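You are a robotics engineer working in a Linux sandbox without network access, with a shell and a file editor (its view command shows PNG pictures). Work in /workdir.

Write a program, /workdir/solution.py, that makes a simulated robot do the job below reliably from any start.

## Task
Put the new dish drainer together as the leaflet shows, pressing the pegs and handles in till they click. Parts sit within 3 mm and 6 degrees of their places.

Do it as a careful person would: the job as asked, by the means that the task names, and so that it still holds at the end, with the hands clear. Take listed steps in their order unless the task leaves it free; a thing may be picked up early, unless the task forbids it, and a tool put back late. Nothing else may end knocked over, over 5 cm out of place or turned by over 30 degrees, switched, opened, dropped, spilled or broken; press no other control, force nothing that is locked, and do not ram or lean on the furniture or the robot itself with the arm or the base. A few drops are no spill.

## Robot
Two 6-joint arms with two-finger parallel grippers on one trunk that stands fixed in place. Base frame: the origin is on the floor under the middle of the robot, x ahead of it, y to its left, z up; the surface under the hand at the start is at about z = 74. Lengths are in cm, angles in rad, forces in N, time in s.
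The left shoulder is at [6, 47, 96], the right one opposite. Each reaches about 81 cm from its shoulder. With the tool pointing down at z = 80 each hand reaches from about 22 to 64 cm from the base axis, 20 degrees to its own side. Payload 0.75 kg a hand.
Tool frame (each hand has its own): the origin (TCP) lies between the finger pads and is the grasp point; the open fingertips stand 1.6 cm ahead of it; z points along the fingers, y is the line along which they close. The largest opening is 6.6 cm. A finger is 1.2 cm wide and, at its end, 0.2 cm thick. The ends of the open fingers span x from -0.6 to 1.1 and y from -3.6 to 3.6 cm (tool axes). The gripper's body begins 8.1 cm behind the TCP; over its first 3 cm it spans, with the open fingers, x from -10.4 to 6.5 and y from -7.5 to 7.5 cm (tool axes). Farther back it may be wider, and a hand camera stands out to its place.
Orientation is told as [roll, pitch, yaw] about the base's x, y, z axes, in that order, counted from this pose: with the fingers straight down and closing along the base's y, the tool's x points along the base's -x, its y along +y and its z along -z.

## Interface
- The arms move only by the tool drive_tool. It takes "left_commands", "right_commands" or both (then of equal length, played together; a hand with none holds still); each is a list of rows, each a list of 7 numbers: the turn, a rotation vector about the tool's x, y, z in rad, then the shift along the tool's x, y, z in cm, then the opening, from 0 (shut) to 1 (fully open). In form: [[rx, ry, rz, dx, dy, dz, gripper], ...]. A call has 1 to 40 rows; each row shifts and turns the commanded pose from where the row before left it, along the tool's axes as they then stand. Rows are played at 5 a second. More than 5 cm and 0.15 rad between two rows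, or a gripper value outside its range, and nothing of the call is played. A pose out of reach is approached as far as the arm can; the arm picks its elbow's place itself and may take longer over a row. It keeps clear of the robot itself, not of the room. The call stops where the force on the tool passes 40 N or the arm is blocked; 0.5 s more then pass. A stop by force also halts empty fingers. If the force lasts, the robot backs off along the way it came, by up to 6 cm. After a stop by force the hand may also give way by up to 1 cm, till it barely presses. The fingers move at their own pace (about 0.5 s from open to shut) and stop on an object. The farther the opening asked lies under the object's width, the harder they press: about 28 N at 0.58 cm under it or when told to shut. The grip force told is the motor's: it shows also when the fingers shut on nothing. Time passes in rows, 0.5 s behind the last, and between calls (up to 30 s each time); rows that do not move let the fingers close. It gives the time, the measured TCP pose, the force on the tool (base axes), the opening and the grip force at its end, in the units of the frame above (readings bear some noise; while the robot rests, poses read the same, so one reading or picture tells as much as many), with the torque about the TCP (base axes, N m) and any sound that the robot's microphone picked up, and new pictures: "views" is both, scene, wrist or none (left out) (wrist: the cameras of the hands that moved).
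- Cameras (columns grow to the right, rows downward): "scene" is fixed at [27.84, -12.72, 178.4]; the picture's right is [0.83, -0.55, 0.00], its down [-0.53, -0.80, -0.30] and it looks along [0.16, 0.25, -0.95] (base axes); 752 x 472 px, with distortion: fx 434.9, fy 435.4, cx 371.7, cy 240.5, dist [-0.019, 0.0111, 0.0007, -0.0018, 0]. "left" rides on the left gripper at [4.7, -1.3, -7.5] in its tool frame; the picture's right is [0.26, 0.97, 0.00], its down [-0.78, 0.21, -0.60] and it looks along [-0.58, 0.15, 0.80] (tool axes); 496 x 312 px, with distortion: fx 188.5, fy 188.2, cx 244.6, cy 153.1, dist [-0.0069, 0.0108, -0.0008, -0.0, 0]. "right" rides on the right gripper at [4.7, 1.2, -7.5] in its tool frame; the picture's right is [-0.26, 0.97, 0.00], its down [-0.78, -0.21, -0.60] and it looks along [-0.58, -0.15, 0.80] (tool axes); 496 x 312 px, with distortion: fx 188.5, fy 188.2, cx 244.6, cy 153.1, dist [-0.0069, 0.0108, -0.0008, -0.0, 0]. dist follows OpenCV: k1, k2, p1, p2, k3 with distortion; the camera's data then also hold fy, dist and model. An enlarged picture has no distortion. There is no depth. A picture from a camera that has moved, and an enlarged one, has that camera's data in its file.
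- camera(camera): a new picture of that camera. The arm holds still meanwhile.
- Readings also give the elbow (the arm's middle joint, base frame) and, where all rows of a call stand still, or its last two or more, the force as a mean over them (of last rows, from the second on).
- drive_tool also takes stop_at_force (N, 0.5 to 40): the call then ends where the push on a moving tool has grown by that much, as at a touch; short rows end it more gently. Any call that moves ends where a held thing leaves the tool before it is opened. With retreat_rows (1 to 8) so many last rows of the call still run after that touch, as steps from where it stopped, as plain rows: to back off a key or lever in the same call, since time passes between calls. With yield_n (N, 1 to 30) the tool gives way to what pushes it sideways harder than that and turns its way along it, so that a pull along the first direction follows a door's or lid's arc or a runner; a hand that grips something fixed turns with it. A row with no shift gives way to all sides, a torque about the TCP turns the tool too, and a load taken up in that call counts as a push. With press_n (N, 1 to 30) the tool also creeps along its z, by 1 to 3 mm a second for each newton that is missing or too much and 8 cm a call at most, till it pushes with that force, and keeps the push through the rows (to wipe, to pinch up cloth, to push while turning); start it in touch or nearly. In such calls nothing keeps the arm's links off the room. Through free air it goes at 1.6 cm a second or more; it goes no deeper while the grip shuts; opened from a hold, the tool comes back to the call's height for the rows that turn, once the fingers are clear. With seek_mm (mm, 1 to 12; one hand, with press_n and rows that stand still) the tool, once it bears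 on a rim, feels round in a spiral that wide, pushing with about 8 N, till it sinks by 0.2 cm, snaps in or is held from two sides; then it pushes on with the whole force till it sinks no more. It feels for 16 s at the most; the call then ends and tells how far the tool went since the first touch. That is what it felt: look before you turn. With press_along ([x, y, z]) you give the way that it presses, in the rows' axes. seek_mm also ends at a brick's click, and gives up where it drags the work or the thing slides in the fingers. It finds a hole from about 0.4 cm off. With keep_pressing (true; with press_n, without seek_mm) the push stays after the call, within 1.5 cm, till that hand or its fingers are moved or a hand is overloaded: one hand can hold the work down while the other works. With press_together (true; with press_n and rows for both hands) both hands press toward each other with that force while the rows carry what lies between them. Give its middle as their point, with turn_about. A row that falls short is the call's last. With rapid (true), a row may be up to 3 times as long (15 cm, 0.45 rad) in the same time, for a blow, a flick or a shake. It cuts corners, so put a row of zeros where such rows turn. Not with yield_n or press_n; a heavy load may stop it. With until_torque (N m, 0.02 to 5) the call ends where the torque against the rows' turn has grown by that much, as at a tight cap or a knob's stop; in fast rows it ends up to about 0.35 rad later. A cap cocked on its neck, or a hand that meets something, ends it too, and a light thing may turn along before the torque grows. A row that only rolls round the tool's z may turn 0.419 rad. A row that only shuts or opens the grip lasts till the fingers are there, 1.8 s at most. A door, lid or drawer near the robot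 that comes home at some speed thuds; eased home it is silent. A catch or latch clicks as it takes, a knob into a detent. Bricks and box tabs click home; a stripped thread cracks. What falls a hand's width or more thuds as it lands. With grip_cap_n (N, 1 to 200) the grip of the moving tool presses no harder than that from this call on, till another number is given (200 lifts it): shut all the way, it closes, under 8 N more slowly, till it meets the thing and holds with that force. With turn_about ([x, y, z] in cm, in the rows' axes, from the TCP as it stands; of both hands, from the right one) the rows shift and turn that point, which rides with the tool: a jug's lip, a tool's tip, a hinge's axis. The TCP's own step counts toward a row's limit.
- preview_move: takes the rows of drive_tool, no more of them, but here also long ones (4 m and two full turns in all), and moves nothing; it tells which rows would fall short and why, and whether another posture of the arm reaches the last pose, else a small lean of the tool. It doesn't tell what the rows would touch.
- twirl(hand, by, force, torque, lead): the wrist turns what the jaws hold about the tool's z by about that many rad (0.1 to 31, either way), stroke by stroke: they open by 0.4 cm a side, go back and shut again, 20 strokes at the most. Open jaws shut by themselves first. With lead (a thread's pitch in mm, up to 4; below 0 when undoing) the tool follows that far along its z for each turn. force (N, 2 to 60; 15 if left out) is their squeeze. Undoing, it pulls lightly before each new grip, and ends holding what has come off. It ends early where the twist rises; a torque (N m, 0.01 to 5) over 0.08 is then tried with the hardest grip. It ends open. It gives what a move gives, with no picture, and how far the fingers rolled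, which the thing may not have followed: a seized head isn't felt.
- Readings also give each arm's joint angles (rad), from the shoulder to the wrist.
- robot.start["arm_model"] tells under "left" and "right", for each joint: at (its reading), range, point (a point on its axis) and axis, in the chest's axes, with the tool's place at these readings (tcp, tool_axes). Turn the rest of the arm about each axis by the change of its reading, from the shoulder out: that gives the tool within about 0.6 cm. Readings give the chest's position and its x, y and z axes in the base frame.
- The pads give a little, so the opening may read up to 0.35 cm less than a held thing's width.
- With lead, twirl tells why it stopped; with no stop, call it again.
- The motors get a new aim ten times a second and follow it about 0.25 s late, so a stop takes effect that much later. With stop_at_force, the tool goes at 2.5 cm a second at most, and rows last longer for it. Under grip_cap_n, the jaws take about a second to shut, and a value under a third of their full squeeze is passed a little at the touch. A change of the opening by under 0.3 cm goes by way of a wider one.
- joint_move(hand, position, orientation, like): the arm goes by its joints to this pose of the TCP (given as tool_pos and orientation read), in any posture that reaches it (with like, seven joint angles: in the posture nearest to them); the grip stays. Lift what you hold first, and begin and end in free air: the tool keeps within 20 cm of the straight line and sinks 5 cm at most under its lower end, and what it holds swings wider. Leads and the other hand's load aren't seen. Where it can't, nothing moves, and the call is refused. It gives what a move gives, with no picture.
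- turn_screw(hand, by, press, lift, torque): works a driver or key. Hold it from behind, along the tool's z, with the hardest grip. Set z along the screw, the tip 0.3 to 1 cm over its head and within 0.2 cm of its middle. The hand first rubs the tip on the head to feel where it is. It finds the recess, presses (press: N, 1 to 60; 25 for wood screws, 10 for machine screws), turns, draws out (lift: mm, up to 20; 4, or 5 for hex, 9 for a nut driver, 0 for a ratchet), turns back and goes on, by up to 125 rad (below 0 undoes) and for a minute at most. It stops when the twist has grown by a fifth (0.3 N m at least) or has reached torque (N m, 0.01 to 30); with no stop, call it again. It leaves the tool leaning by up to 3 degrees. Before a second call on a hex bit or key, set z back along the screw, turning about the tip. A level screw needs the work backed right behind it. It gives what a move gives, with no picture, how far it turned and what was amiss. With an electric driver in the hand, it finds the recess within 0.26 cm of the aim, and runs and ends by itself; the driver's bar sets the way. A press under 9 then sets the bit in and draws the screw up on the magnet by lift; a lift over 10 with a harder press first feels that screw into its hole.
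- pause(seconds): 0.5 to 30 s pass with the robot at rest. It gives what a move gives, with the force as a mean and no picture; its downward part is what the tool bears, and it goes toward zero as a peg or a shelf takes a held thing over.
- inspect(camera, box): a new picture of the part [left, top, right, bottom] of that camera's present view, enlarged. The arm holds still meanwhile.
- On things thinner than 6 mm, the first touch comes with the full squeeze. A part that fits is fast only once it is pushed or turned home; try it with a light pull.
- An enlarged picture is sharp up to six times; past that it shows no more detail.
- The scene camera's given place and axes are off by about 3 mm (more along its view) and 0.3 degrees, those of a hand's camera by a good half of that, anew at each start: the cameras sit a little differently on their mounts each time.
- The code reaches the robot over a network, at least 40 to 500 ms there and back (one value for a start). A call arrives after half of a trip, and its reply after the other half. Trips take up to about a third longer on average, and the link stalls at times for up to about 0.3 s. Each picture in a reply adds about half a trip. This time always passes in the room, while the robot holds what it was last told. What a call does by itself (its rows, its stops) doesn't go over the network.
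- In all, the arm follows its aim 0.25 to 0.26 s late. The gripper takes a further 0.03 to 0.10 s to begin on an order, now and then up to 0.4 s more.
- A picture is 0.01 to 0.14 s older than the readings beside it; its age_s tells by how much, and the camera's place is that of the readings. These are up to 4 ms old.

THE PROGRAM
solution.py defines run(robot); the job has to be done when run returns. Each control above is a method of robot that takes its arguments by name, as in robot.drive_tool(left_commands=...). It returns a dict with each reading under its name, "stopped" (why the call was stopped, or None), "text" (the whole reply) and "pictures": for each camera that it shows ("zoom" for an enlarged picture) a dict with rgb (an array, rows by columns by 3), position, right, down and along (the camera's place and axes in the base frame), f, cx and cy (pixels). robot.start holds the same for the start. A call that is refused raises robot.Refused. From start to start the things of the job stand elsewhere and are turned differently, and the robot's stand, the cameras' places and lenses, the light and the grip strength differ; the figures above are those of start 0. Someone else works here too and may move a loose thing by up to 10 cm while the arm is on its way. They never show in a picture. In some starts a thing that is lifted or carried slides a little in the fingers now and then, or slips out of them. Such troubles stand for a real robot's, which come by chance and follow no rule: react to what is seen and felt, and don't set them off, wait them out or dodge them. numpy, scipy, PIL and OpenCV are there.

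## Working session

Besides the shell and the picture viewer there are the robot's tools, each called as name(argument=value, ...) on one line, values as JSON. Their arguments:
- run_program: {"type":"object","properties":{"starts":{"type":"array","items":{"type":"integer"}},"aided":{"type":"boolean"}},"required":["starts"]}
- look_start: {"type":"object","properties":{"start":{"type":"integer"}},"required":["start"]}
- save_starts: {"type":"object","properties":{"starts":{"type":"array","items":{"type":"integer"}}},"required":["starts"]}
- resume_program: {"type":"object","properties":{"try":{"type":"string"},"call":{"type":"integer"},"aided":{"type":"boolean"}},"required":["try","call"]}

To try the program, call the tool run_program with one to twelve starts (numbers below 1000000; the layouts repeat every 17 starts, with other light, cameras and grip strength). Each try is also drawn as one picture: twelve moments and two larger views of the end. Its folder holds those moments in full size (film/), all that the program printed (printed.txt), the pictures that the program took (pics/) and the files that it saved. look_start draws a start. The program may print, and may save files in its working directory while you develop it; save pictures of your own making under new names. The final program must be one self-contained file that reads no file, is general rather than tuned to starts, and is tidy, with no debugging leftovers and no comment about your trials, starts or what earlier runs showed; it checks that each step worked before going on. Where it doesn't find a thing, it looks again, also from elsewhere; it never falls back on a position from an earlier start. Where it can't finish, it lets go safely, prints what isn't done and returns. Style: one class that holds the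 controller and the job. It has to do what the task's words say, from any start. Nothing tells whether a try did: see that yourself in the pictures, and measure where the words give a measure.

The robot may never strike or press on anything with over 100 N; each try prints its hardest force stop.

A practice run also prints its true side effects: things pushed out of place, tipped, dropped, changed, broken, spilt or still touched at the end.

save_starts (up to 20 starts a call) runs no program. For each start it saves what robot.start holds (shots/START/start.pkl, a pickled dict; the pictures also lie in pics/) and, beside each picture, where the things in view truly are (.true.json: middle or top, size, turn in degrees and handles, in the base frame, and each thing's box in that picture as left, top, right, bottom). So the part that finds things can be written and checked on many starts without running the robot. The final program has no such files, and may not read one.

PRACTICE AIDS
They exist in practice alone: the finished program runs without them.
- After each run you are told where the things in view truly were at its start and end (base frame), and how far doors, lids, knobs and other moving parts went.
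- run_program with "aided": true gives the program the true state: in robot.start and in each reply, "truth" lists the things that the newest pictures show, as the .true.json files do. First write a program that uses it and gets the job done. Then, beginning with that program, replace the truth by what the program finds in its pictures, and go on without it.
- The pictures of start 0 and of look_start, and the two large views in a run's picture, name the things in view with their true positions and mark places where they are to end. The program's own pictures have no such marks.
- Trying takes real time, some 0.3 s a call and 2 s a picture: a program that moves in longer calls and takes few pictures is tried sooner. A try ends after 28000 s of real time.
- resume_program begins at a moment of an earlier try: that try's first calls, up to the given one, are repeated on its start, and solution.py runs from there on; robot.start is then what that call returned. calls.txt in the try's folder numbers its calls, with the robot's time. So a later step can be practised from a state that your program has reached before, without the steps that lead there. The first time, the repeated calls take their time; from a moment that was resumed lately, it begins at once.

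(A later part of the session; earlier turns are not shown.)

```bash
cd /workdir/dev; cat d_arm.py e_survey.py e_zplan.py
```

```text
# ---------------------------------------------------------------- the arms

SHOULDER = dict(left=np.array([6.0, 47.0, 96.0]), right=np.array([6.0, -47.0, 96.0]))
UPPER_ARM, FOREARM, HAND, STRETCHED = 30.6, 30.0, 20.0, 59.6
FULL_OPENING = 6.6
STIFFNESS = np.array([90, 240, 230, 25, 80, 10])  # N m per rad
# The robot keeps this hull of the hand (tool axes) out of its own body, which ends at this x and this z.
HULL = np.vstack([grid([-1.8, 1.8], [-4.2, 4.2], [1.6]), grid([-3, 3], [-6.2, 6.2], [-2.5, -6]), grid([-3, 6.8], [-6.2, 6.2], [-8.3])])
BODY_ENDS = np.array([[18.3], [84.4]])


def wrist_of(hand, T):
    """The wrist's place from the shoulder, for one tool pose or an array of them."""
    return T[..., :3, 3] - HAND * T[..., :3, 2] - SHOULDER[hand]


def joints_of(hand, T):
    """Joint angles (first axis) that give the tool this pose, with the elbow up; the arm is stretched where it is too far."""
    x, y, z = np.moveaxis(wrist_of(hand, T), -1, 0)
    far = np.minimum(np.sqrt(x * x + y * y + z * z), STRETCHED)
    bend = np.arccos((far ** 2 - UPPER_ARM ** 2 - FOREARM ** 2) / (2 * UPPER_ARM * FOREARM))
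    waist = np.arctan2(y, x)
    lift = np.arctan2(np.hypot(x, y), z) - np.arctan2(FOREARM * np.sin(bend), UPPER_ARM + FOREARM * np.cos(bend))
    c, s, down, out = (a[..., None] for a in (np.cos(waist), np.sin(waist), np.cos(lift + bend), np.sin(lift + bend)))
    ahead, aside = c * T[..., 0, :3] + s * T[..., 1, :3], c * T[..., 1, :3] - s * T[..., 0, :3]
    under, along = down * ahead - out * T[..., 2, :3], out * ahead + down * T[..., 2, :3]
    return np.array([waist, lift, bend, np.arctan2(aside[..., 2], under[..., 2]), np.arccos(np.clip(along[..., 2], -1, 1)),
                     np.arctan2(along[..., 1], -along[..., 0])])


def strain(hand, T, margin=0.0):
    """A cost that is below 1 where the arm reaches the pose with room to spare."""
    q = joints_of(hand, T)
    far = np.linalg.norm(wrist_of(hand, T), axis=-1) + margin
    shares = [(far - 54) / 5, (30 - far) / 4, (abs(q[5]) - 2.3) / 0.5, (abs(q[3]) - 0.9) / 0.5, (0.8 - q[4]) / 0.4, (q[4] - 1.85) / 0.25]
    return np.max(shares, axis=0).clip(0) ** 4


def body_gap(T):
    """How far the hand stays from the robot's body, for one tool pose or an array of them."""
    return (T[..., ::2, :3] @ HULL.T + T[..., ::2, 3:] - BODY_ENDS).max(-2).min(-1)


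def pose_of(hand, q):
    """The tool's pose at these joint angles."""
    return (flat(*SHOULDER[hand], q[0]) @ pose(turn=(0, q[1], 0)) @ pose((0, 0, UPPER_ARM), (0, q[2], 0))
            @ flat(0, 0, FOREARM, q[3]) @ pose(turn=(0, q[4], 0)) @ flat(0, 0, HAND, q[5]))


def joint_rates(hand, q):
    """The tool's step (rows) for a turn of each joint (columns)."""
    T = pose_of(hand, q)
    return np.column_stack([step_between(T, pose_of(hand, q + nudge)) for nudge in np.eye(6) * 1e-5]) / 1e-5


def play(q):
    """How far each joint's aim must lead before the joint follows, in rad. The shoulder's grows with its load."""
    out = UPPER_ARM * math.sin(q[1]) + FOREARM * math.sin(q[1] + q[2])
    return np.array([0.003, 0.00026 * max(out, 25), 0.006, 0.004, 0.0035, 0.0035])


def tool_pose(place, orientation):
    T = pose(place)
    T[:3, :3] = Rotation.from_euler("xyz", orientation).as_matrix()
    return T @ TOOL_DOWN


def bearing(hand, T):
    x, y, _ = T[:3, 3] - SHOULDER[hand]
    return math.atan2(y, x)


def line(hand, A, B, pace):
    """Poses from A (left out) straight to B, turning the way that the wrist can."""
    ends = []
    for T in (A, B):
        angles = Rotation.from_matrix((T @ TOOL_DOWN)[:3, :3]).as_euler("xyz")
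        angles[2] = bearing(hand, T) + wrap(angles[2] - bearing(hand, T))
        ends.append(np.r_[T[:3, 3], angles])
    way = ends[1] - ends[0]
    count = max(1, math.ceil(np.linalg.norm(way[:3]) / pace), math.ceil(np.linalg.norm(way[3:]) / (0.03 * pace)))
    return [tool_pose(*np.split(ends[0] + way * k / count, 2)) for k in range(1, count + 1)]


def rows_through(aims, opening):
    """The rows of drive_tool that lead from the first aim through the others."""
    rows = []
    for A, B in zip(aims, aims[1:]):
        step = inverse(A) @ B
        count = max(1, math.ceil(np.linalg.norm(step[:3, 3]) / 4.9), math.ceil(np.linalg.norm(turn_of(step)) / 0.145))
        turn, shift = turn_of(step) / count, step[:3, 3] / count
        for k in range(count):
            rows.append([*turn.tolist(), *(shift @ pose(turn=k * turn)[:3, :3]).tolist(), min(1.0, max(0.0, opening / FULL_OPENING))])
    return rows


def hide_arm(view, hand, tool, elbow):
    """Marks the pixels of the scene camera's view that this arm covers."""
    joints = [(SHOULDER[hand] - 12 * UP, 11), (SHOULDER[hand], 5.5), (elbow, 6.8), (carry(tool, -HAND * UP), 5),
              (carry(tool, (-2.5, 0, -11)), 9.5), (tool[:3, 3], 3.5)]
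    circle = ring(1, 1, 1, 0.4)[1] @ view.T[:3, :3].T
    for pair in zip(joints, joints[1:]):
        paint_hull(view.hidden, project(view, np.vstack([np.add(centre, radius * circle) for centre, radius in pair]))[0])


def hand_gaps(points, opening):
    """How far points (tool axes) lie outside the fingers, their roots, their rail, the camera and the gripper's body."""
    x, y, z = np.moveaxis(points, -1, 0)
    out, back, wide = np.abs(y) - opening / 2, 1.6 - z, np.abs(x - 0.25)
    pieces = [(-back, -out, 0.93 * (out - 0.2 - 0.39 * back), 0.95 * (wide - 0.6 - 0.34 * back), wide - 2.7, out - 4.4),
              (z + 4.1, wide - 2.7, -out, out - 4.4),
              (z + 6.5, wide - 3.0, np.abs(y) - 7.5),
              (z + 6.4, np.abs(x - 4.7) - 2.0, np.abs(y) - 3.4),
              (z + 8.1, x - 6.5, -10.4 - x, np.abs(y) - 7.5)]
    return np.array([np.max(piece, axis=0) for piece in pieces])


def clearance(tool, opening, balls):
    """The gap between the hand and the nearest of these balls (centre, radius)."""
    near = balls[np.abs(balls[:, :3] - tool[:3, 3]).max(1) < 18]
    return float((hand_gaps((near[:, :3] - tool[:3, 3]) @ tool[:3, :3], opening) - near[:, 3]).min(initial=9))


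# ---------------------------------------------------------------- the table from above

CELL = 0.5
MAP_X, MAP_Y = np.arange(12, 88, CELL), np.arange(-66, 70, CELL)
PLANAR = [1.5, 1.5, 0.02, 0.001, 0.001, 0.1]


def from_above(view, image, height):
    """An image of the view, laid out on the map's cells at this height over the table."""
    pixels = project(view, grid(MAP_X, MAP_Y, [TABLE_Z + height]))[0].reshape(len(MAP_X), -1, 2)
    return cv2.remap(image.astype(np.float32), pixels.astype(np.float32), None, cv2.INTER_LINEAR)


def colours(view):
    """Masks of the view's wood, greys, tray colour, red and teal. The wood's own colour sets the white balance."""
    r, g, b = cv2.split(np.log(cv2.GaussianBlur(view.rgb, (0, 0), 0.7) + 8))
    warm, yellow = r - g, g - b
    brown = (warm > 0.2) & (warm < 0.6) & (yellow > 0.1)
    warm, yellow = warm - np.median(warm[brown]) + 0.35, yellow - np.median(yellow[brown]) + 0.25
    light = np.exp(g - np.median(g[brown]))
    red, teal = (warm > 0.7) | ((warm > 0.14) & (yellow < 0.1) & (light < 0.65)), warm < -0.3
    return SimpleNamespace(wood=(warm > 0.24) & ~red & (yellow > 0.1), grey=(np.abs(warm) < 0.14) & (np.abs(yellow) < 0.13),
                           tray=(warm < 0.23) & ~teal & (yellow > 0.17), red=red, teal=teal, light=light)


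def table_edge(view, masks):
    """How far ahead the table begins."""
    middle = np.abs(MAP_Y) < 55
    wood = from_above(view, masks.wood * masks.light, 0)[:, middle].mean(1)
    rise = wood[3:] - wood[:-3]
    return float(MAP_X[np.argmax(rise[: len(rise) * 2 // 5])] + 1.5 * CELL)


def peaks(scores, count, apart):
    """The best few cells (x, y, layer) of scores (layer, x, y) that lie apart from each other."""
    layers, best, found = scores.argmax(0), scores.max(0), []
    for _ in range(count):
        i, j = np.unravel_index(np.argmax(best), best.shape)
        found.append((MAP_X[i], MAP_Y[j], layers[i, j]))
        best[np.hypot(MAP_X[:, None] - MAP_X[i], MAP_Y - MAP_Y[j]) < apart] = -9
    return found


def dish_guesses(view, masks, kind):
    """Poses at which a patch of the dish's colour and size lies, either way round."""
    own = masks.grey if kind == "base" else masks.tray
    patch = from_above(view, np.where(view.hidden, 0.4, own + 0.5 * (masks.red | masks.teal)), 1.0) * (MAP_X[:, None] > BODY_ENDS[0])
    half = SHAPES[kind].edges[:, :2].max(0)
    cells, yaws, scores = grid(span(23, CELL), span(23, CELL), [0]), np.radians(np.arange(0, 180, 4)), []
    for yaw in yaws:
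        out = (np.abs(carry(flat(0, 0, 0, -yaw), cells)[:, :2]) - half).max(1).reshape(int(math.sqrt(len(cells))), -1)
        inside, border, around = out < 0, (out < 0) & (out > -2), (out > 0) & (out < 2)
        kernel = 0.5 * inside / inside.sum() + 0.5 * border / border.sum() - 0.7 * around / around.sum()
        scores.append(cv2.filter2D(patch, -1, kernel.astype(np.float32)))
    return [flat(x, y, TABLE_Z, yaws[k] + flip) for x, y, k in peaks(np.array(scores), 3, 12) for flip in (0, math.pi)]


def cup_guesses(view, masks):
    """Places at which something red of a cup's size stands."""
    layers = [cv2.blur(from_above(view, masks.red, height), (9, 9)) for height in (1.0, 3.5, 6.0, 8.8)]
    beyond = np.minimum(*[cv2.blur(from_above(view, masks.red, height), (9, 9)) for height in (-5.0, 14.5)])
    scores = 0.5 * np.mean(layers, axis=0) + 0.5 * np.min(layers, axis=0) - 0.1 * beyond
    return [(x, y) for x, y, _ in peaks(scores[None], 6, 5.5) if scores[MAP_X == x, MAP_Y == y] > 0.45]


def fit_flat(view, host, contents, T, others=(), shift=1.5, turn=0.07, slack=2):
    """Lays a thing that stands on the table, with what it holds, on a view of the scene camera."""
    things = [(host, T, -1)] + [(kind, T @ at, 1.15) for kind, at in contents]
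    steps = grid(span(shift, 0.3), span(shift, 0.3), [0], [0], [0], span(turn, 0.025 if contents or host != "cup" else 0.1))
    E, score = register(view, things, others, T, PLANAR, steps, slack)
    T = E @ T
    shown = 1 - lookup(view.hidden, project(view, carry(T, SHAPES[host].edges[:, :3]))[0], 1).mean()
    return flat(*T[:3, 3], yaw_of(T)), score * min(1, shown / 0.4)


def find_dish(view, masks, name, contents, last):
    """The pose of the base or of a tray, sought first where it last stood, and how well it fits."""
    fits = [fit_flat(view, name, contents, T) for T in last]
    if not fits or fits[0][1] < 0.5:
        for T in dish_guesses(view, masks, name):
            fits.append(fit_flat(view, name, contents, T))
            if fits[-1][1] > 0.5:
                break
    return max(fits, key=lambda fit: fit[1])


def distances(cells):
    """How far each cell of the map lies from these cells; inside them it is negative."""
    cells = cv2.morphologyEx(cells.astype(np.uint8), cv2.MORPH_OPEN, np.ones((4, 4), np.uint8))
    return CELL * (cv2.distanceTransform(1 - cells, cv2.DIST_L2, 5) - cv2.distanceTransform(cells, cv2.DIST_L2, 5))


def ground(view, masks, things, edge):
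    """Two maps: how far each cell lies from anything but these things (kind, pose), and how far bare table is seen round it.

    Greys near the table's edge are the floor's or the robot's. What is not seen counts as free only in the table's front part.
    """
    known = np.zeros_like(view.hidden)
    for kind, T in things:
        paint_hull(known, project(view, carry(T, np.vstack([SHAPES[kind].edges[:, :3], SHAPES[kind].rods[:, :3]])))[0])
    strange = from_above(view, ~masks.wood & (grown(known, 4) == 0) & (masks.light > 0.3), 0) > 0.5
    unseen = [from_above(view, view.hidden == 0, height) < 0.5 for height in (0, 9.5)]
    floor = (grown((from_above(view, masks.grey, 0) > 0.5).astype(np.uint8), 2) > 0) & (MAP_X[:, None] < edge + 25)
    ahead = MAP_X[:, None] - edge
    return distances(np.where(unseen[0], ahead > 42, strange & ~floor & (ahead > 2))), distances(strange | unseen[0] | unseen[1] | (ahead < 0))


# ---------------------------------------------------------------- grasps

# Per kind: height of the grip on the part, its width there, the opening to come with and the one to let go with.
GRIP = dict(tall=(8.95, 0.7, 2.8, 1.3), low=(6.15, 0.7, 2.8, 1.2), handle=(6.0, 0.9, 3.0, 1.6), peg=(7.2, 1.2, 3.4, 2.4), cup=(7.4, 5.2, 6.6, 6.1))
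# Parts travel this far above their seats.
CARRY = 10.9


def grasps(kind):
    """Tool poses in the part's frame by style and turn, and a cost for each style. The tool leans with its camera's side down."""
    count = dict(peg=12, cup=4).get(kind, 2)
    styles = grid([0, 0.2, 0.36, 0.5, 0.64][kind == "handle":], [0, -0.12, 0.12] if kind in ("tall", "low") else [0])
    poses = [[flat(0, 0, GRIP[kind][0], 2 * math.pi * k / count) @ pose((0 if kind == "peg" else -2.4 * lean, 0, 0), (roll, 0, 0))
              @ pose(turn=(0, -lean, 0)) @ TOOL_DOWN @ pose((-0.25, 0, -0.7)) for k in range(count)] for lean, roll in styles]
    return np.array(poses), 0.5 * styles[:, 0] + 12 * styles[:, 0] ** 4 + np.abs(styles[:, 1])


GRASPS = {kind: grasps(kind) for kind in GRIP}

# The base is moved by a grip across its rim and the wall of an empty socket: place, turn and width of such grips.
RIM_GRIPS = [(x, -8.875, 0, 5.25) for x in (-10.8, -3.6, 3.6, 10.8)] + [(x, 0, QUARTER, 2.8) for x in (-15.6, 15.6)] + [(9.5, 10.665, 0, 1.67)]
# For each way to hold the base: the tool's pose in the base's frame, the width and the lean.
HOLDS = [(flat(x, y, 0.75, turn + flip) @ pose((0, 0, 0.6 * lean), (0, -lean, 0)) @ TOOL_DOWN @ pose((-0.25, 0, -1.6)), width, lean)
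         for x, y, turn, width in RIM_GRIPS for flip in (0, math.pi) for lean in (0, 0.35)]


def seat_pose(seat):
    _, x, y, turn = seat
    return flat(x, y, FLOOR_Z, turn)


def balls_of(things):
    """Balls (centre, radius) that cover the upper parts of these things (kind, pose)."""
    return np.vstack([np.zeros((0, 4))] + [np.column_stack([carry(T, SHAPES[kind].balls[:, :3]), SHAPES[kind].balls[:, 3]]) for kind, T in things])


def crowding(tools, opening, balls):
    """For each of the tool's poses, a cost for the hand's coming near the balls."""
    gaps = np.reshape([clearance(T, opening, balls) for T in tools.reshape(-1, 4, 4)], tools.shape[:-2])
    return (np.maximum(1.2 - gaps, 0) / 0.9) ** 2 + 20 * (gaps < 0)


# ---------------------------------------------------------------- where the base should stand

SHIFT_STEP, TURN_STEP, TURNS = 1.25, math.pi / 24, 48
NEVER = 1e4


def over_table(poses, points):
    """Where points of a level frame lie (pose, point, x and y) at each of its poses."""
    return np.tensordot(poses[:, :2, [0, 1, 3]], np.column_stack([points[:, :2], np.ones(len(points))]), (2, 1)).transpose(0, 2, 1)


def at_cells(image, points):
    """A map's values under the points."""
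    i = np.clip((points[..., 0] - MAP_X[0]) / CELL + 0.5, 0, len(MAP_X) - 1).astype(int)
    j = np.clip((points[..., 1] - MAP_Y[0]) / CELL + 0.5, 0, len(MAP_Y) - 1).astype(int)
    return image[i, j]


def gaps_to(T, half, radius):
    """How far each cell of the map lies outside a rounded rectangle."""
    out = np.abs(carry(inverse(T), grid(MAP_X, MAP_Y, [0]))[:, :2]) - half + radius
    return (np.linalg.norm(out.clip(0), axis=1) + out.max(1).clip(None, 0) - radius).reshape(len(MAP_X), -1)


def height_map(balls, trays):
    """For each cell, the height that the hand has to stay above."""
    heights = np.zeros((len(MAP_X), len(MAP_Y)), np.float32)
    for T in trays:
        heights[gaps_to(T, (14.5, 11.5), 1.8) < 0.2] = TABLE_Z + 1.5
    for x, y, z, radius in balls[np.argsort(balls[:, 2])]:
        centre = round((y - MAP_Y[0]) / CELL), round((x - MAP_X[0]) / CELL)
        cv2.circle(heights, centre, round((radius + 1.3) / CELL), z + radius + 0.8, -1)
    return heights


def bumps(bases, tool, opening, heights):
    """At which poses of the base the hand, at this pose in the base's frame, comes under the heights."""
    out = opening / 2
    points = carry(tool, np.vstack([grid([0.25], [-out - 0.3, out + 0.3], [1.5]), grid([-1.3, 1.8], [-out - 1.3, out + 1.3], [-1.3]),
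                                    grid([-2.4, 0, 2.9], [-out - 4.4, -out - 2, out + 2, out + 4.4], [-4.1]),
                                    grid([-2.7, 3.2], span(7.5, 2.5), [-6.5]), grid([6.7], span(3.4, 2.2), [-6.4]), grid([6.5], span(7.5, 2.5), [-8.1])]))
    points = points[TABLE_Z + points[:, 2] < heights.max()]
    return (TABLE_Z + points[:, 2] < at_cells(heights, over_table(bases, points))).any(1)


def base_lattice(base, gaps, bounds, cups, edge):
    """The poses that the base can take: poses, the present one's number, pairs of neighbours, the cost of each such move and of each pose.

    gaps, bounds and cups: maps of the distances to what it should not touch, to what it must stay out of, and to the cups.
    """
    xs, ys = base[0, 3] + span(30, SHIFT_STEP), base[1, 3] + span(30, SHIFT_STEP)
    xs = xs[(xs >= min(edge + 9, base[0, 3])) & (xs <= max(edge + 30, base[0, 3]))]
    cells = grid(xs, ys, yaw_of(base) + TURN_STEP * np.arange(TURNS))
    poses = np.tile(np.eye(4), (len(cells), 1, 1))
    poses[:, :3, :3] = Rotation.from_rotvec(cells[:, 2:] * UP).as_matrix()
    poses[:, :3, 3] = cells * [1, 1, 0] + TABLE_Z * UP
    outlines = over_table(poses, ring(17, 11.5, 1.65, 2.5)[0])
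    gap, bound = at_cells(gaps, outlines).min(1), at_cells(bounds, outlines).min(1)
    here = np.argmin(np.abs(poses - base).sum((1, 2)))
    free = bound >= min(0, bound[here])
    number = np.where(free, np.cumsum(free) - 1, -1).reshape(len(xs), len(ys), TURNS)
    overhang = np.maximum(edge - outlines[free, :, 0].min(1), 0)
    unease = 0.1 * np.maximum(0.8 - gap[free], 0) + 0.002 * overhang ** 2
    toll = 1 + np.maximum(1.2 - gap[free], 0) ** 2 + 1.5 * (at_cells(cups, outlines[free]).min(1) < 2) + 0.015 * overhang ** 2
    padded, pairs, costs = np.pad(number, ((1, 1), (1, 1), (0, 0)), constant_values=-1), [], []
    for i, j, k in grid(*[[-1, 0, 1]] * 3)[14:]:
        other = np.roll(padded, (i, j, k), (0, 1, 2))[1:-1, 1:-1]
        both = (number >= 0) & (other >= 0)
        pairs.append(np.column_stack([number[both], other[both]]))
        costs.append(0.012 * math.hypot(SHIFT_STEP * i, SHIFT_STEP * j, 14 * TURN_STEP * k) * toll[pairs[-1]].sum(1))
    return SimpleNamespace(poses=poses[free], here=number.ravel()[here], pairs=np.vstack(pairs), costs=np.concatenate(costs), unease=unease, overhang=overhang)


def hold_graph(lattice, heights, effort):
    """Nodes: each pose of the base, free and then in each hold that a hand can have on it. Links: taking hold, letting go and dragging."""
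    count = len(lattice.poses)
    holds, states, links = [(None, -1)], [np.arange(count)], []
    for hand in SHOULDER:
        for k, (G, width, lean) in enumerate(HOLDS):
            cost = effort(hand, lattice.poses @ G, 0, 1.0)
            able = np.flatnonzero(cost < 1)
            able = able[~bumps(lattice.poses[able], G, width, heights)]
            node = np.full(count, -1)
            node[able] = sum(map(len, states)) + np.arange(len(able))
            ends = able[~bumps(lattice.poses[able], G, width + 1.3, heights)]
            ends_cost = 0.7 + lean + cost[ends]
            pairs = node[lattice.pairs]
            both = (pairs >= 0).all(1)
            links += [np.column_stack([ends, node[ends], ends_cost, np.full(len(ends), k)]),
                      np.column_stack([pairs[both], lattice.costs[both] * (1 + cost[lattice.pairs[both, 0]]), np.full(both.sum(), k)])]
            holds += [(hand, k)]
            states.append(able)
    return SimpleNamespace(links=np.vstack(links), state=np.concatenate(states), hold=np.repeat(np.arange(len(holds)), list(map(len, states))), holds=holds)


def after_drags(graph, costs, filled):
    """The least cost of each pose if the base may first be dragged, with these seats filled; and the node from which each node is reached."""
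    balls = balls_of([(seat[0], seat_pose(seat)) for seat in filled])
    usable = np.array([clearance(G, width + 1.3, balls) > 0.6 and all(math.dist(seat[1:3], G[:2, 3]) > 3 for seat in filled) for G, width, _ in HOLDS])
    a, b, cost, _ = graph.links[usable[graph.links[:, 3].astype(int)]].T
    source, known, cost = len(graph.state), np.flatnonzero(costs < NEVER), cost * (1 + len(filled) / 14)
    matrix = csr_matrix((np.r_[cost, cost, costs[known] + 1], (np.r_[a, b, np.full(len(known), source)], np.r_[b, a, known])), (source + 1,) * 2)
    least, before = dijkstra(matrix, indices=source, return_predecessors=True)
    return least[: len(costs)] - 1, before


def cheapest_course(lattice, graph, steps, filled, seating, reluctance):
    """The drags and seatings that finish the job.

    steps: for each, the orders of (seat, part) that it may be done in. seating gives the cost of one for each pose of the base.
    reluctance: what it costs more to begin with a drag.
    """
    elsewhere = np.arange(len(lattice.poses)) != lattice.here
    costs, history = np.where(elsewhere, np.inf, 0), []
    for orders in steps:
        first, tried = after_drags(graph, costs, filled), []
        if not history:
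            first[0][elsewhere] += reluctance
        for order in orders:
            done, trail = list(filled), []
            for seat, part in order:
                if not trail:
                    mine, before = first
                elif seat[0] in ("tall", "low"):
                    before = None
                else:
                    mine, before = after_drags(graph, mine, done)
                mine = mine + seating(seat, part, done)
                done.append(seat)
                trail.append((seat, part, before))
            tried.append((mine, trail))
        costs, filled = np.min([mine for mine, _ in tried], axis=0), done
        history.append(tried)
    costs = costs + 0.3 * np.maximum(lattice.overhang - 1, 0)
    node, course = int(np.argmin(costs)), []
    total = costs[node]
    for tried in history[::-1] if total < NEVER else []:
        for seat, part, before in min(tried, key=lambda option: option[0][node])[1][::-1]:
            course.append(SimpleNamespace(seat=seat, part=part, path=[]))
            while before is not None and before[node] < len(graph.state):
                held, node = graph.hold[node], before[node]
                if graph.hold[node] and not held:
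                    hand, k = graph.holds[graph.hold[node]]
                    course.append(SimpleNamespace(seat=None, hand=hand, hold=HOLDS[k], path=[]))
                if graph.hold[node]:
                    course[-1].path.insert(0, lattice.poses[graph.state[node]])
    return course[::-1], total
```

```bash
cd /workdir/dev; sed -n 1,330p f_job.py
```

```text
# ---------------------------------------------------------------- the job

WRIST_BOX = [90, 0, 406, 199]
# The empty hand comes over a thing with its TCP at this height.
HOVER_Z = TABLE_Z + 14.2
# Where a part's foot is slid over the rim of its socket: first across the part, then round a spiral.
SEARCH = [(0, 0), (0, 0.22), (0, -0.22)] + [((0.22 + 0.018 * k) * math.sin(k), -(0.22 + 0.018 * k) * math.cos(k)) for k in range(1, 16)]
# Where there is no other room to turn the base, it may push a tray this far from where that first stood.
NUDGE = 2.4
CLICKING, ARCHES = ("handle", "peg"), ("tall", "low", "handle")


class DrainerJob:
    """Puts the drainer together. A step that does not work out raises RuntimeError."""

    def __init__(self, robot):
        self.robot, self.state, self.snapped = robot, robot.start, False
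        self.arms = {}
        for hand in SHOULDER:
            read = self.read(hand)
            self.arms[hand] = SimpleNamespace(aim=read, opening=FULL_OPENING, sag=np.zeros(6), skew=np.zeros(6), parked=False,
                                              mount=inverse(read) @ make_view(robot.start["pictures"][hand]).T)
        self.dishes, self.tray_homes, self.edge, self.open_ground, self.bare_table = {}, None, None, None, None
        # A part's host is a dish, a hand or None for the table; "at" is its pose there.
        starts = [(kind, tray, flat(x, y, FLOOR_Z)) for tray in HOLDERS for kind, x, y in HOLDERS[tray]] + [("cup", None, None)] * 2
        self.parts = [SimpleNamespace(kind=kind, host=host, at=at, seat=None, tried={hand: np.zeros(len(GRASPS[kind][1])) for hand in SHOULDER})
                      for kind, host, at in starts]
        self.filled, self.troubles, self.drags = [], 0, 0

    # ------------------------------------------------------------ moving

    def read(self, hand):
        return tool_pose(self.state[hand + "_tool_pos"], self.state[hand + "_orientation"])

    def skewed(self, hand, T, sign=1):
        """From poses as the motors read them to the true ones, or back."""
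        turn = flat(0, 0, 0, bearing(hand, T.reshape(-1, 4, 4).mean(0)))[:3, :3]
        return moved(T, sign * (self.arms[hand].skew.reshape(2, 3) @ turn.T).ravel())

    def tool(self, hand):
        return self.skewed(hand, self.read(hand))

    def effort(self, hand, tools, lift, margin=0.0):
        """What it costs the arm to come down to these poses from so high above them."""
        reads = self.skewed(hand, tools, -1)
        costs, near = strain(hand, lifted(reads, lift), margin), reads[..., 0, 3] < 31
        costs[near] += 50 * (body_gap(reads[near]) < 0)
        return costs

    def listen(self, reply):
        self.snapped |= any(word in reply["text"] for word in ("snap", "click"))
        self.note("", reply=reply)
        return reply

    def drive(self, hand, aims):
        """Plays the aims with the hand's present opening."""
        arm = self.arms[hand]
        aims = [pose_of(hand, joints_of(hand, T)) for T in aims]
        rows = rows_through([arm.aim, *aims], arm.opening)
        for first in range(0, len(rows), 40):
            self.state = self.listen(self.robot.drive_tool(**{hand + "_commands": rows[first:first + 40]}, views="none"))
            if self.state["stopped"]:
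                arm.aim = self.read(hand)
                raise RuntimeError(f"the {hand} arm was stopped: {self.state['stopped']}")
            if "out of reach" in self.state["text"]:
                arm.aim = self.resting_aim(hand)
                raise RuntimeError(f"the {hand} arm fell short")
        arm.aim = aims[-1]

    def track(self, hand, targets, pace, load=0.0):
        """Aims that take the tool on straight lines through true poses, leading each joint by its play, and the last joint angles."""
        arm = self.arms[hand]
        corners = [self.read(hand)] + [self.skewed(hand, T, -1) for T in targets]
        q, side, aims = joints_of(hand, corners[0]), np.zeros(6), []
        for A, B in zip(corners, corners[1:]):
            for T in line(hand, A, B, pace):
                goal = joints_of(hand, T)
                turning = np.abs(goal - q) > 0.0008
                side, q = np.where(turning, np.sign(goal - q), side), np.where(turning, goal, q)
                aims.append(pose_of(hand, goal - arm.sag + load + play(goal) * side))
        return aims, goal

    def go(self, hand, *targets, pace=3.5, learn=0.0):
        """Through the poses. After a way through free air, this share of what is missing is put down to the joints' sag."""
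        arm = self.arms[hand]
        aims, goal = self.track(hand, targets, pace)
        self.drive(hand, aims + aims[-1:] * 2 + [pose_of(hand, goal - arm.sag)])
        arm.sag += learn * np.clip(joints_of(hand, self.read(hand)) - goal, -0.02, 0.02)

    def settle(self, hand, target, point=(0, 0, 0), within=0.2):
        """Brings this point of the tool right over its place. Each joint comes from the side that a way down would take."""
        arm = self.arms[hand]
        for gain in (0.8, 0.5, 0.4, 0.3):
            aims, goal = self.track(hand, [target], 1.2)
            lead = play(goal) * np.where(joints_of(hand, lifted(pose_of(hand, goal), -1)) - goal > -0.0008, 1, -1)
            back, forth, middle = (pose_of(hand, goal - arm.sag + share * lead) for share in (-1.1, 1, 0))
            self.drive(hand, aims[:-1] + [back] * 3 + [forth] * 3 + [middle])
            arm.sag += gain * np.clip(joints_of(hand, self.read(hand)) - goal, -0.02, 0.02)
            miss = carry(self.tool(hand), point) - carry(target, point)
            self.note("settle", miss)
            if math.hypot(*miss[:2]) < within and abs(miss[2]) < 0.3:
                break

    def bear(self, hand, force, over):
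        """Slides the tool, level, to over that pose while it bears down with this force; tells how far it sank."""
        height = self.tool(hand)[2, 3]
        target = lifted(over, height - over[2, 3])
        q = joints_of(hand, self.skewed(hand, target, -1))
        torque = joint_rates(hand, q)[2] * -force / 100
        slide, _ = self.track(hand, [target], 0.15, torque / STIFFNESS)
        down = pose_of(hand, q - self.arms[hand].sag + play(q) * np.clip(torque / 0.2, -1, 1) + torque / STIFFNESS)
        self.drive(hand, slide + slide[-1:] + [down] * 3)
        return height - self.tool(hand)[2, 3]

    def resting_aim(self, hand):
        return pose_of(hand, joints_of(hand, self.read(hand)) - self.arms[hand].sag)

    def relax(self, hand):
        self.drive(hand, [self.resting_aim(hand)] * 3)

    def set_opening(self, hand, opening):
        self.arms[hand].opening = opening
        self.drive(hand, [self.arms[hand].aim] * 3)
        return self.state[hand + "_opening"]

    def rise(self, hand):
        """Straight up till the hand and what it holds are over everything, gently at first."""
        T, part = self.tool(hand), self.held(hand)
        way = TABLE_Z + FLOOR_Z + CARRY - self.place_of(part)[2, 3] if part else HOVER_Z - T[2, 3]
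        if way > 0.5:
            first, _ = self.track(hand, [lifted(T, min(way, 2.4))], 0.6)
            rest, goal = self.track(hand, [lifted(T, way)], 1.6)
            self.drive(hand, first + rest[1:] + rest[-1:] + [pose_of(hand, goal - self.arms[hand].sag)])

    def gate(self, hand, x, y, z):
        """A pose on the hand's own side, with the wrist unturned."""
        place = x, math.copysign(y, SHOULDER[hand][1]), z
        return tool_pose(place, (0, 0, bearing(hand, pose(place))))

    def park(self, hand):
        """Takes the hand out of the scene camera's view and the other hand's way."""
        if not self.arms[hand].parked:
            self.rise(hand)
            self.go(hand, lifted(self.tool(hand), 1.5), self.gate(hand, 27, 26, 103), self.gate(hand, 12, 19, 102), self.gate(hand, -2, 21, 100))
            self.arms[hand].parked = True

    def travel(self, hand, T):
        """Over everything to a pose that is itself high enough."""
        arm = self.arms[hand]
        for other in SHOULDER.keys() - {hand}:
            self.park(other)
        self.rise(hand)
        gates = [self.gate(hand, 12, 19, 102), self.gate(hand, 27, 26, 103)] if arm.parked else [lifted(self.tool(hand), 1.5)]
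        arm.parked = False
        self.go(hand, *gates, lifted(T, 2.0), T, learn=0.7)

    # ------------------------------------------------------------ seeing

    def held(self, hand):
        return next((part for part in self.parts if part.host == hand), None)

    def place_of(self, part):
        if part.host in SHOULDER:
            return self.tool(part.host) @ part.at
        return self.dishes[part.host] @ part.at if part.host else part.at

    def standing(self, *but):
        """The parts (kind, pose) that stand on the table or in a dish."""
        return [(p.kind, self.place_of(p)) for p in self.parts if p.host not in SHOULDER and p.at is not None and not any(p is q for q in but)]

    def group(self, host):
        return [(host, self.dishes[host], -1)] + [(p.kind, self.place_of(p), 1.15) for p in self.parts if p.host == host]

    def look(self, camera, box=None):
        rows, columns, _ = self.robot.start["pictures"][camera]["rgb"].shape
        box = np.clip(box or [0, 0, columns, rows], 0, [columns, rows] * 2).astype(int).tolist()
        return make_view(self.listen(self.robot.inspect(camera=camera, box=box))["pictures"]["zoom"])

    def scene_zoom(self, point, half):
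        whole = make_view(self.robot.start["pictures"]["scene"])
        middle, depth = project(whole, point)
        return self.look("scene", [*(middle - half * whole.f / depth), *(middle + half * whole.f / depth)])

    def wrist_view(self, hand, box=WRIST_BOX):
        """A view of the hand's camera, in which a held part has been located."""
        arm, part, opening = self.arms[hand], self.held(hand), self.state[hand + "_opening"]
        view = self.look(hand, box)
        view.read = view.T @ inverse(arm.mount)
        view.tool = self.skewed(hand, view.read)
        view.T = view.tool @ arm.mount
        if part:
            self.check_grip(hand)
            view.fingers = arm.mount, opening
            self.locate_held(view, part)
            view.fingers = None
            view.hidden |= grown(silhouette(view, part.kind, view.tool @ part.at), 2)
        hide_fingers(view, view.tool, opening)
        return view

    def table_views(self, missing):
        """Views of the table: from the scene camera, then from each free hand held high, set right by the dishes that are not missing."""
        for hand in SHOULDER:
            self.park(hand)
        view = self.look("scene")
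        for hand in SHOULDER:
            hide_arm(view, hand, self.read(hand), self.state[hand + "_elbow"])
        yield view
        for hand, y in [(hand, y) for hand in ("right", "left") if not self.held(hand) for y in (22, 46)]:
            self.travel(hand, flat(30, math.copysign(y, SHOULDER[hand][1]), 101) @ TOOL_DOWN)
            view = self.wrist_view(hand, None)
            things = [thing for name in self.dishes if name not in missing for thing in self.group(name)]
            if things:
                self.orient(hand, view, things, True)
            yield view

    def survey(self):
        """Finds the base, the trays, the loose cups and the free ground."""
        dishes, cups, scene = ["base", *HOLDERS], [part for part in self.parts if not part.host], None
        for view in self.table_views(dishes):
            masks = colours(view)
            scene = scene or (view, masks)
            self.edge = self.edge or table_edge(view, masks)
            for name in list(dishes):
                contents = [(p.kind, p.at) for p in self.parts if p.host == name]
                T, score = find_dish(view, masks, name, contents, [self.dishes[name]] if name in self.dishes else [])
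                self.note("survey", name, score, T[:2, 3], math.degrees(yaw_of(T)))
                if score > 0.33:
                    self.dishes[name] = T
                if score > 0.33 or not (contents or name == "base"):
                    dishes.remove(name)
            if cups and not dishes:
                cups = self.find_cups(view, masks, cups, view is scene[0])
            self.note("view", view=view)
            if not cups and not dishes:
                break
        else:
            raise RuntimeError(f"not in sight: {', '.join(dishes + [cup.kind for cup in cups])}")
        self.tray_homes = self.tray_homes or [self.dishes[tray] for tray in HOLDERS]
        self.open_ground, self.bare_table = ground(*scene, self.standing() + list(self.dishes.items()), self.edge)

    def find_cups(self, view, masks, cups, zoom):
        """Gives these cups the places of the cups that the view shows; tells which are left over."""
        others, found = [(kind, T, -1) for kind, T in self.standing(*cups)], []
        for x, y in cup_guesses(view, masks):
            inside = [name for name, T in self.dishes.items() if (np.abs(carry(inverse(T), (x, y, 0))[:2]) < SHAPES[name].edges[:, :2].max(0) - 1.5).all()]
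            if "base" not in inside and x > self.edge:
                fits = [fit_flat(view, "cup", [], flat(x, y, TABLE_Z + FLOOR_Z * bool(inside), yaw), others, 1.5, 0.2) for yaw in (0, 0.52, 1.05)]
                found.append(max(fits, key=lambda fit: fit[1]))
        cups = list(cups)
        for T, score in sorted(found, key=lambda fit: -fit[1]):
            if cups and score > 0.35 and all(math.dist(T[:2, 3], P[:2, 3]) > 5 for kind, P in self.standing(*cups) if kind == "cup"):
                cup = cups.pop(int(np.argmin([0 if cup.at is None else math.dist(cup.at[:2, 3], T[:2, 3]) for cup in cups])))
                cup.at = fit_flat(self.scene_zoom(T[:3, 3] + 5 * UP, 10), "cup", [], T, others, 0.6, 0.2, 4)[0] if zoom else T
                self.note("survey cup", score, cup.at[:3, 3], math.degrees(yaw_of(cup.at)))
        return cups

    def locate_held(self, view, part):
        """Finds how the part lies in the fingers: about as it was gripped, unless the view plainly shows that it has slid."""
        frame = view.tool @ pose((0.25, 0, 0.7))
        slides = grid(span(0.6, 0.15), [0], span(1.05, 0.15), [0], span(0.15, 0.03), [0])
        slides = (slides.reshape(-1, 3) @ frame[:3, :3].T).reshape(-1, 6)
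        slid, slid_score = register(view, [(part.kind, view.tool @ part.at, -1)], (), frame, [0.5, 0.15, 0.6, 0.05, 0.08, 0.02], slides, 3)
        kept, score = register(view, [(part.kind, view.tool @ part.gripped, -1)], (), frame, [0.12, 0.12, 0.1, 0.03, 0.02, 0.02])
        slid, kept = inverse(view.tool) @ slid @ view.tool @ part.at, inverse(view.tool) @ kept @ view.tool @ part.gripped
        self.note("held", score, step_between(part.gripped, kept), slid_score, step_between(part.gripped, slid))
        if slid_score > max(0.35, score + (0.15 if part.kind in CLICKING and not part.pressed else 0.05)):
            part.at = slid
        elif score > 0.3:
            part.at = kept

    def orient(self, hand, view, things, wide):
        """Finds how the hand truly stands from where its view shows these things; tells whether they were seen there."""
        for steps in [None][wide:] + [grid([0], [0], [0], span(0.14, 0.014), span(0.14, 0.014), span(0.12, 0.03))]:
            E, score = register(view, things, (), pose(view.T[:3, 3]), [1.5, 1.5, 1.0, 0.06, 0.06, 0.06], steps)
            if score > 0.55:
                break
        skew = step_between(view.read, inverse(E) @ view.tool).reshape(2, 3) @ flat(0, 0, 0, bearing(hand, view.read))[:3, :3]
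        self.note("hand", things[0][0], score, skew.ravel(), view=view)
        if score < (0.45 if wide and not self.troubles else 0.33) or np.linalg.norm(skew[0]) > 3.5 or np.linalg.norm(skew[1]) > 0.2:
            return False
        view.tool, view.T, self.arms[hand].skew = inverse(E) @ view.tool, inverse(E) @ view.T, skew.ravel()
        return True

    def sight(self, hand, things, wide=False):
        """A view of the hand's camera, by which the hand has been set right against these things."""
        view = self.wrist_view(hand)
        if not self.orient(hand, view, things, wide):
            raise RuntimeError(f"the {things[0][0]} is not where it was")
        return view

    # ------------------------------------------------------------ handling

    def check_grip(self, hand):
        part = self.held(hand)
        if abs(self.state[hand + "_opening"] - GRIP[part.kind][1]) > 0.4:
            raise RuntimeError(f"the {part.kind} is not in the fingers")

    def come_over(self, hand, T, things, opening, height):
        """Brings the open hand to this height over T by the sight of these things; gives the last view."""
        self.rise(hand)
        self.arms[hand].opening = opening
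        high = lifted(T, HOVER_Z - T[2, 3])
        self.travel(hand, high)
        self.sight(hand, things, wide=True)
        self.go(hand, high, lifted(T, height), pace=1.6, learn=0.5)
        return self.sight(hand, things)

    def pick(self, hand, part, G):
        kind, P = part.kind, self.place_of(part)
        clear = SHAPES[kind].balls[:, 2].max() - GRIP[kind][0] + 1.3
        view = self.come_over(hand, P @ G, self.group(part.host) if part.host else [(kind, P, 0.8)], GRIP[kind][2], clear + 1.4)
        if part.host:
            E, score = register(view, [(kind, P, 1.15)], (), P, [0.1, 0.1, 0.02, 0.02, 0.02, 0.02])
            self.note("part", score, step_between(P, E @ P))
            if score < 0.3:
                raise RuntimeError(f"the {kind} is not in its holder")
            P = E @ P
        self.settle(hand, lifted(P @ G, clear + 0.8), within=0.3)
        self.settle(hand, P @ G)
        at = inverse(self.tool(hand)) @ P
        width = self.set_opening(hand, 0)
        self.note("grip", width, self.state[hand + "_grip_force"])
        if abs(width - GRIP[kind][1]) > 0.4:
            self.set_opening(hand, GRIP[kind][2])
            raise RuntimeError(f"the fingers missed the {kind}")
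        at[1, 3] -= carry(at, GRIP[kind][0] * UP)[1]
        part.home = part.host, part.at
        part.host, part.at, part.gripped, part.pressed, part.rounds = hand, at, at, False, 0
```

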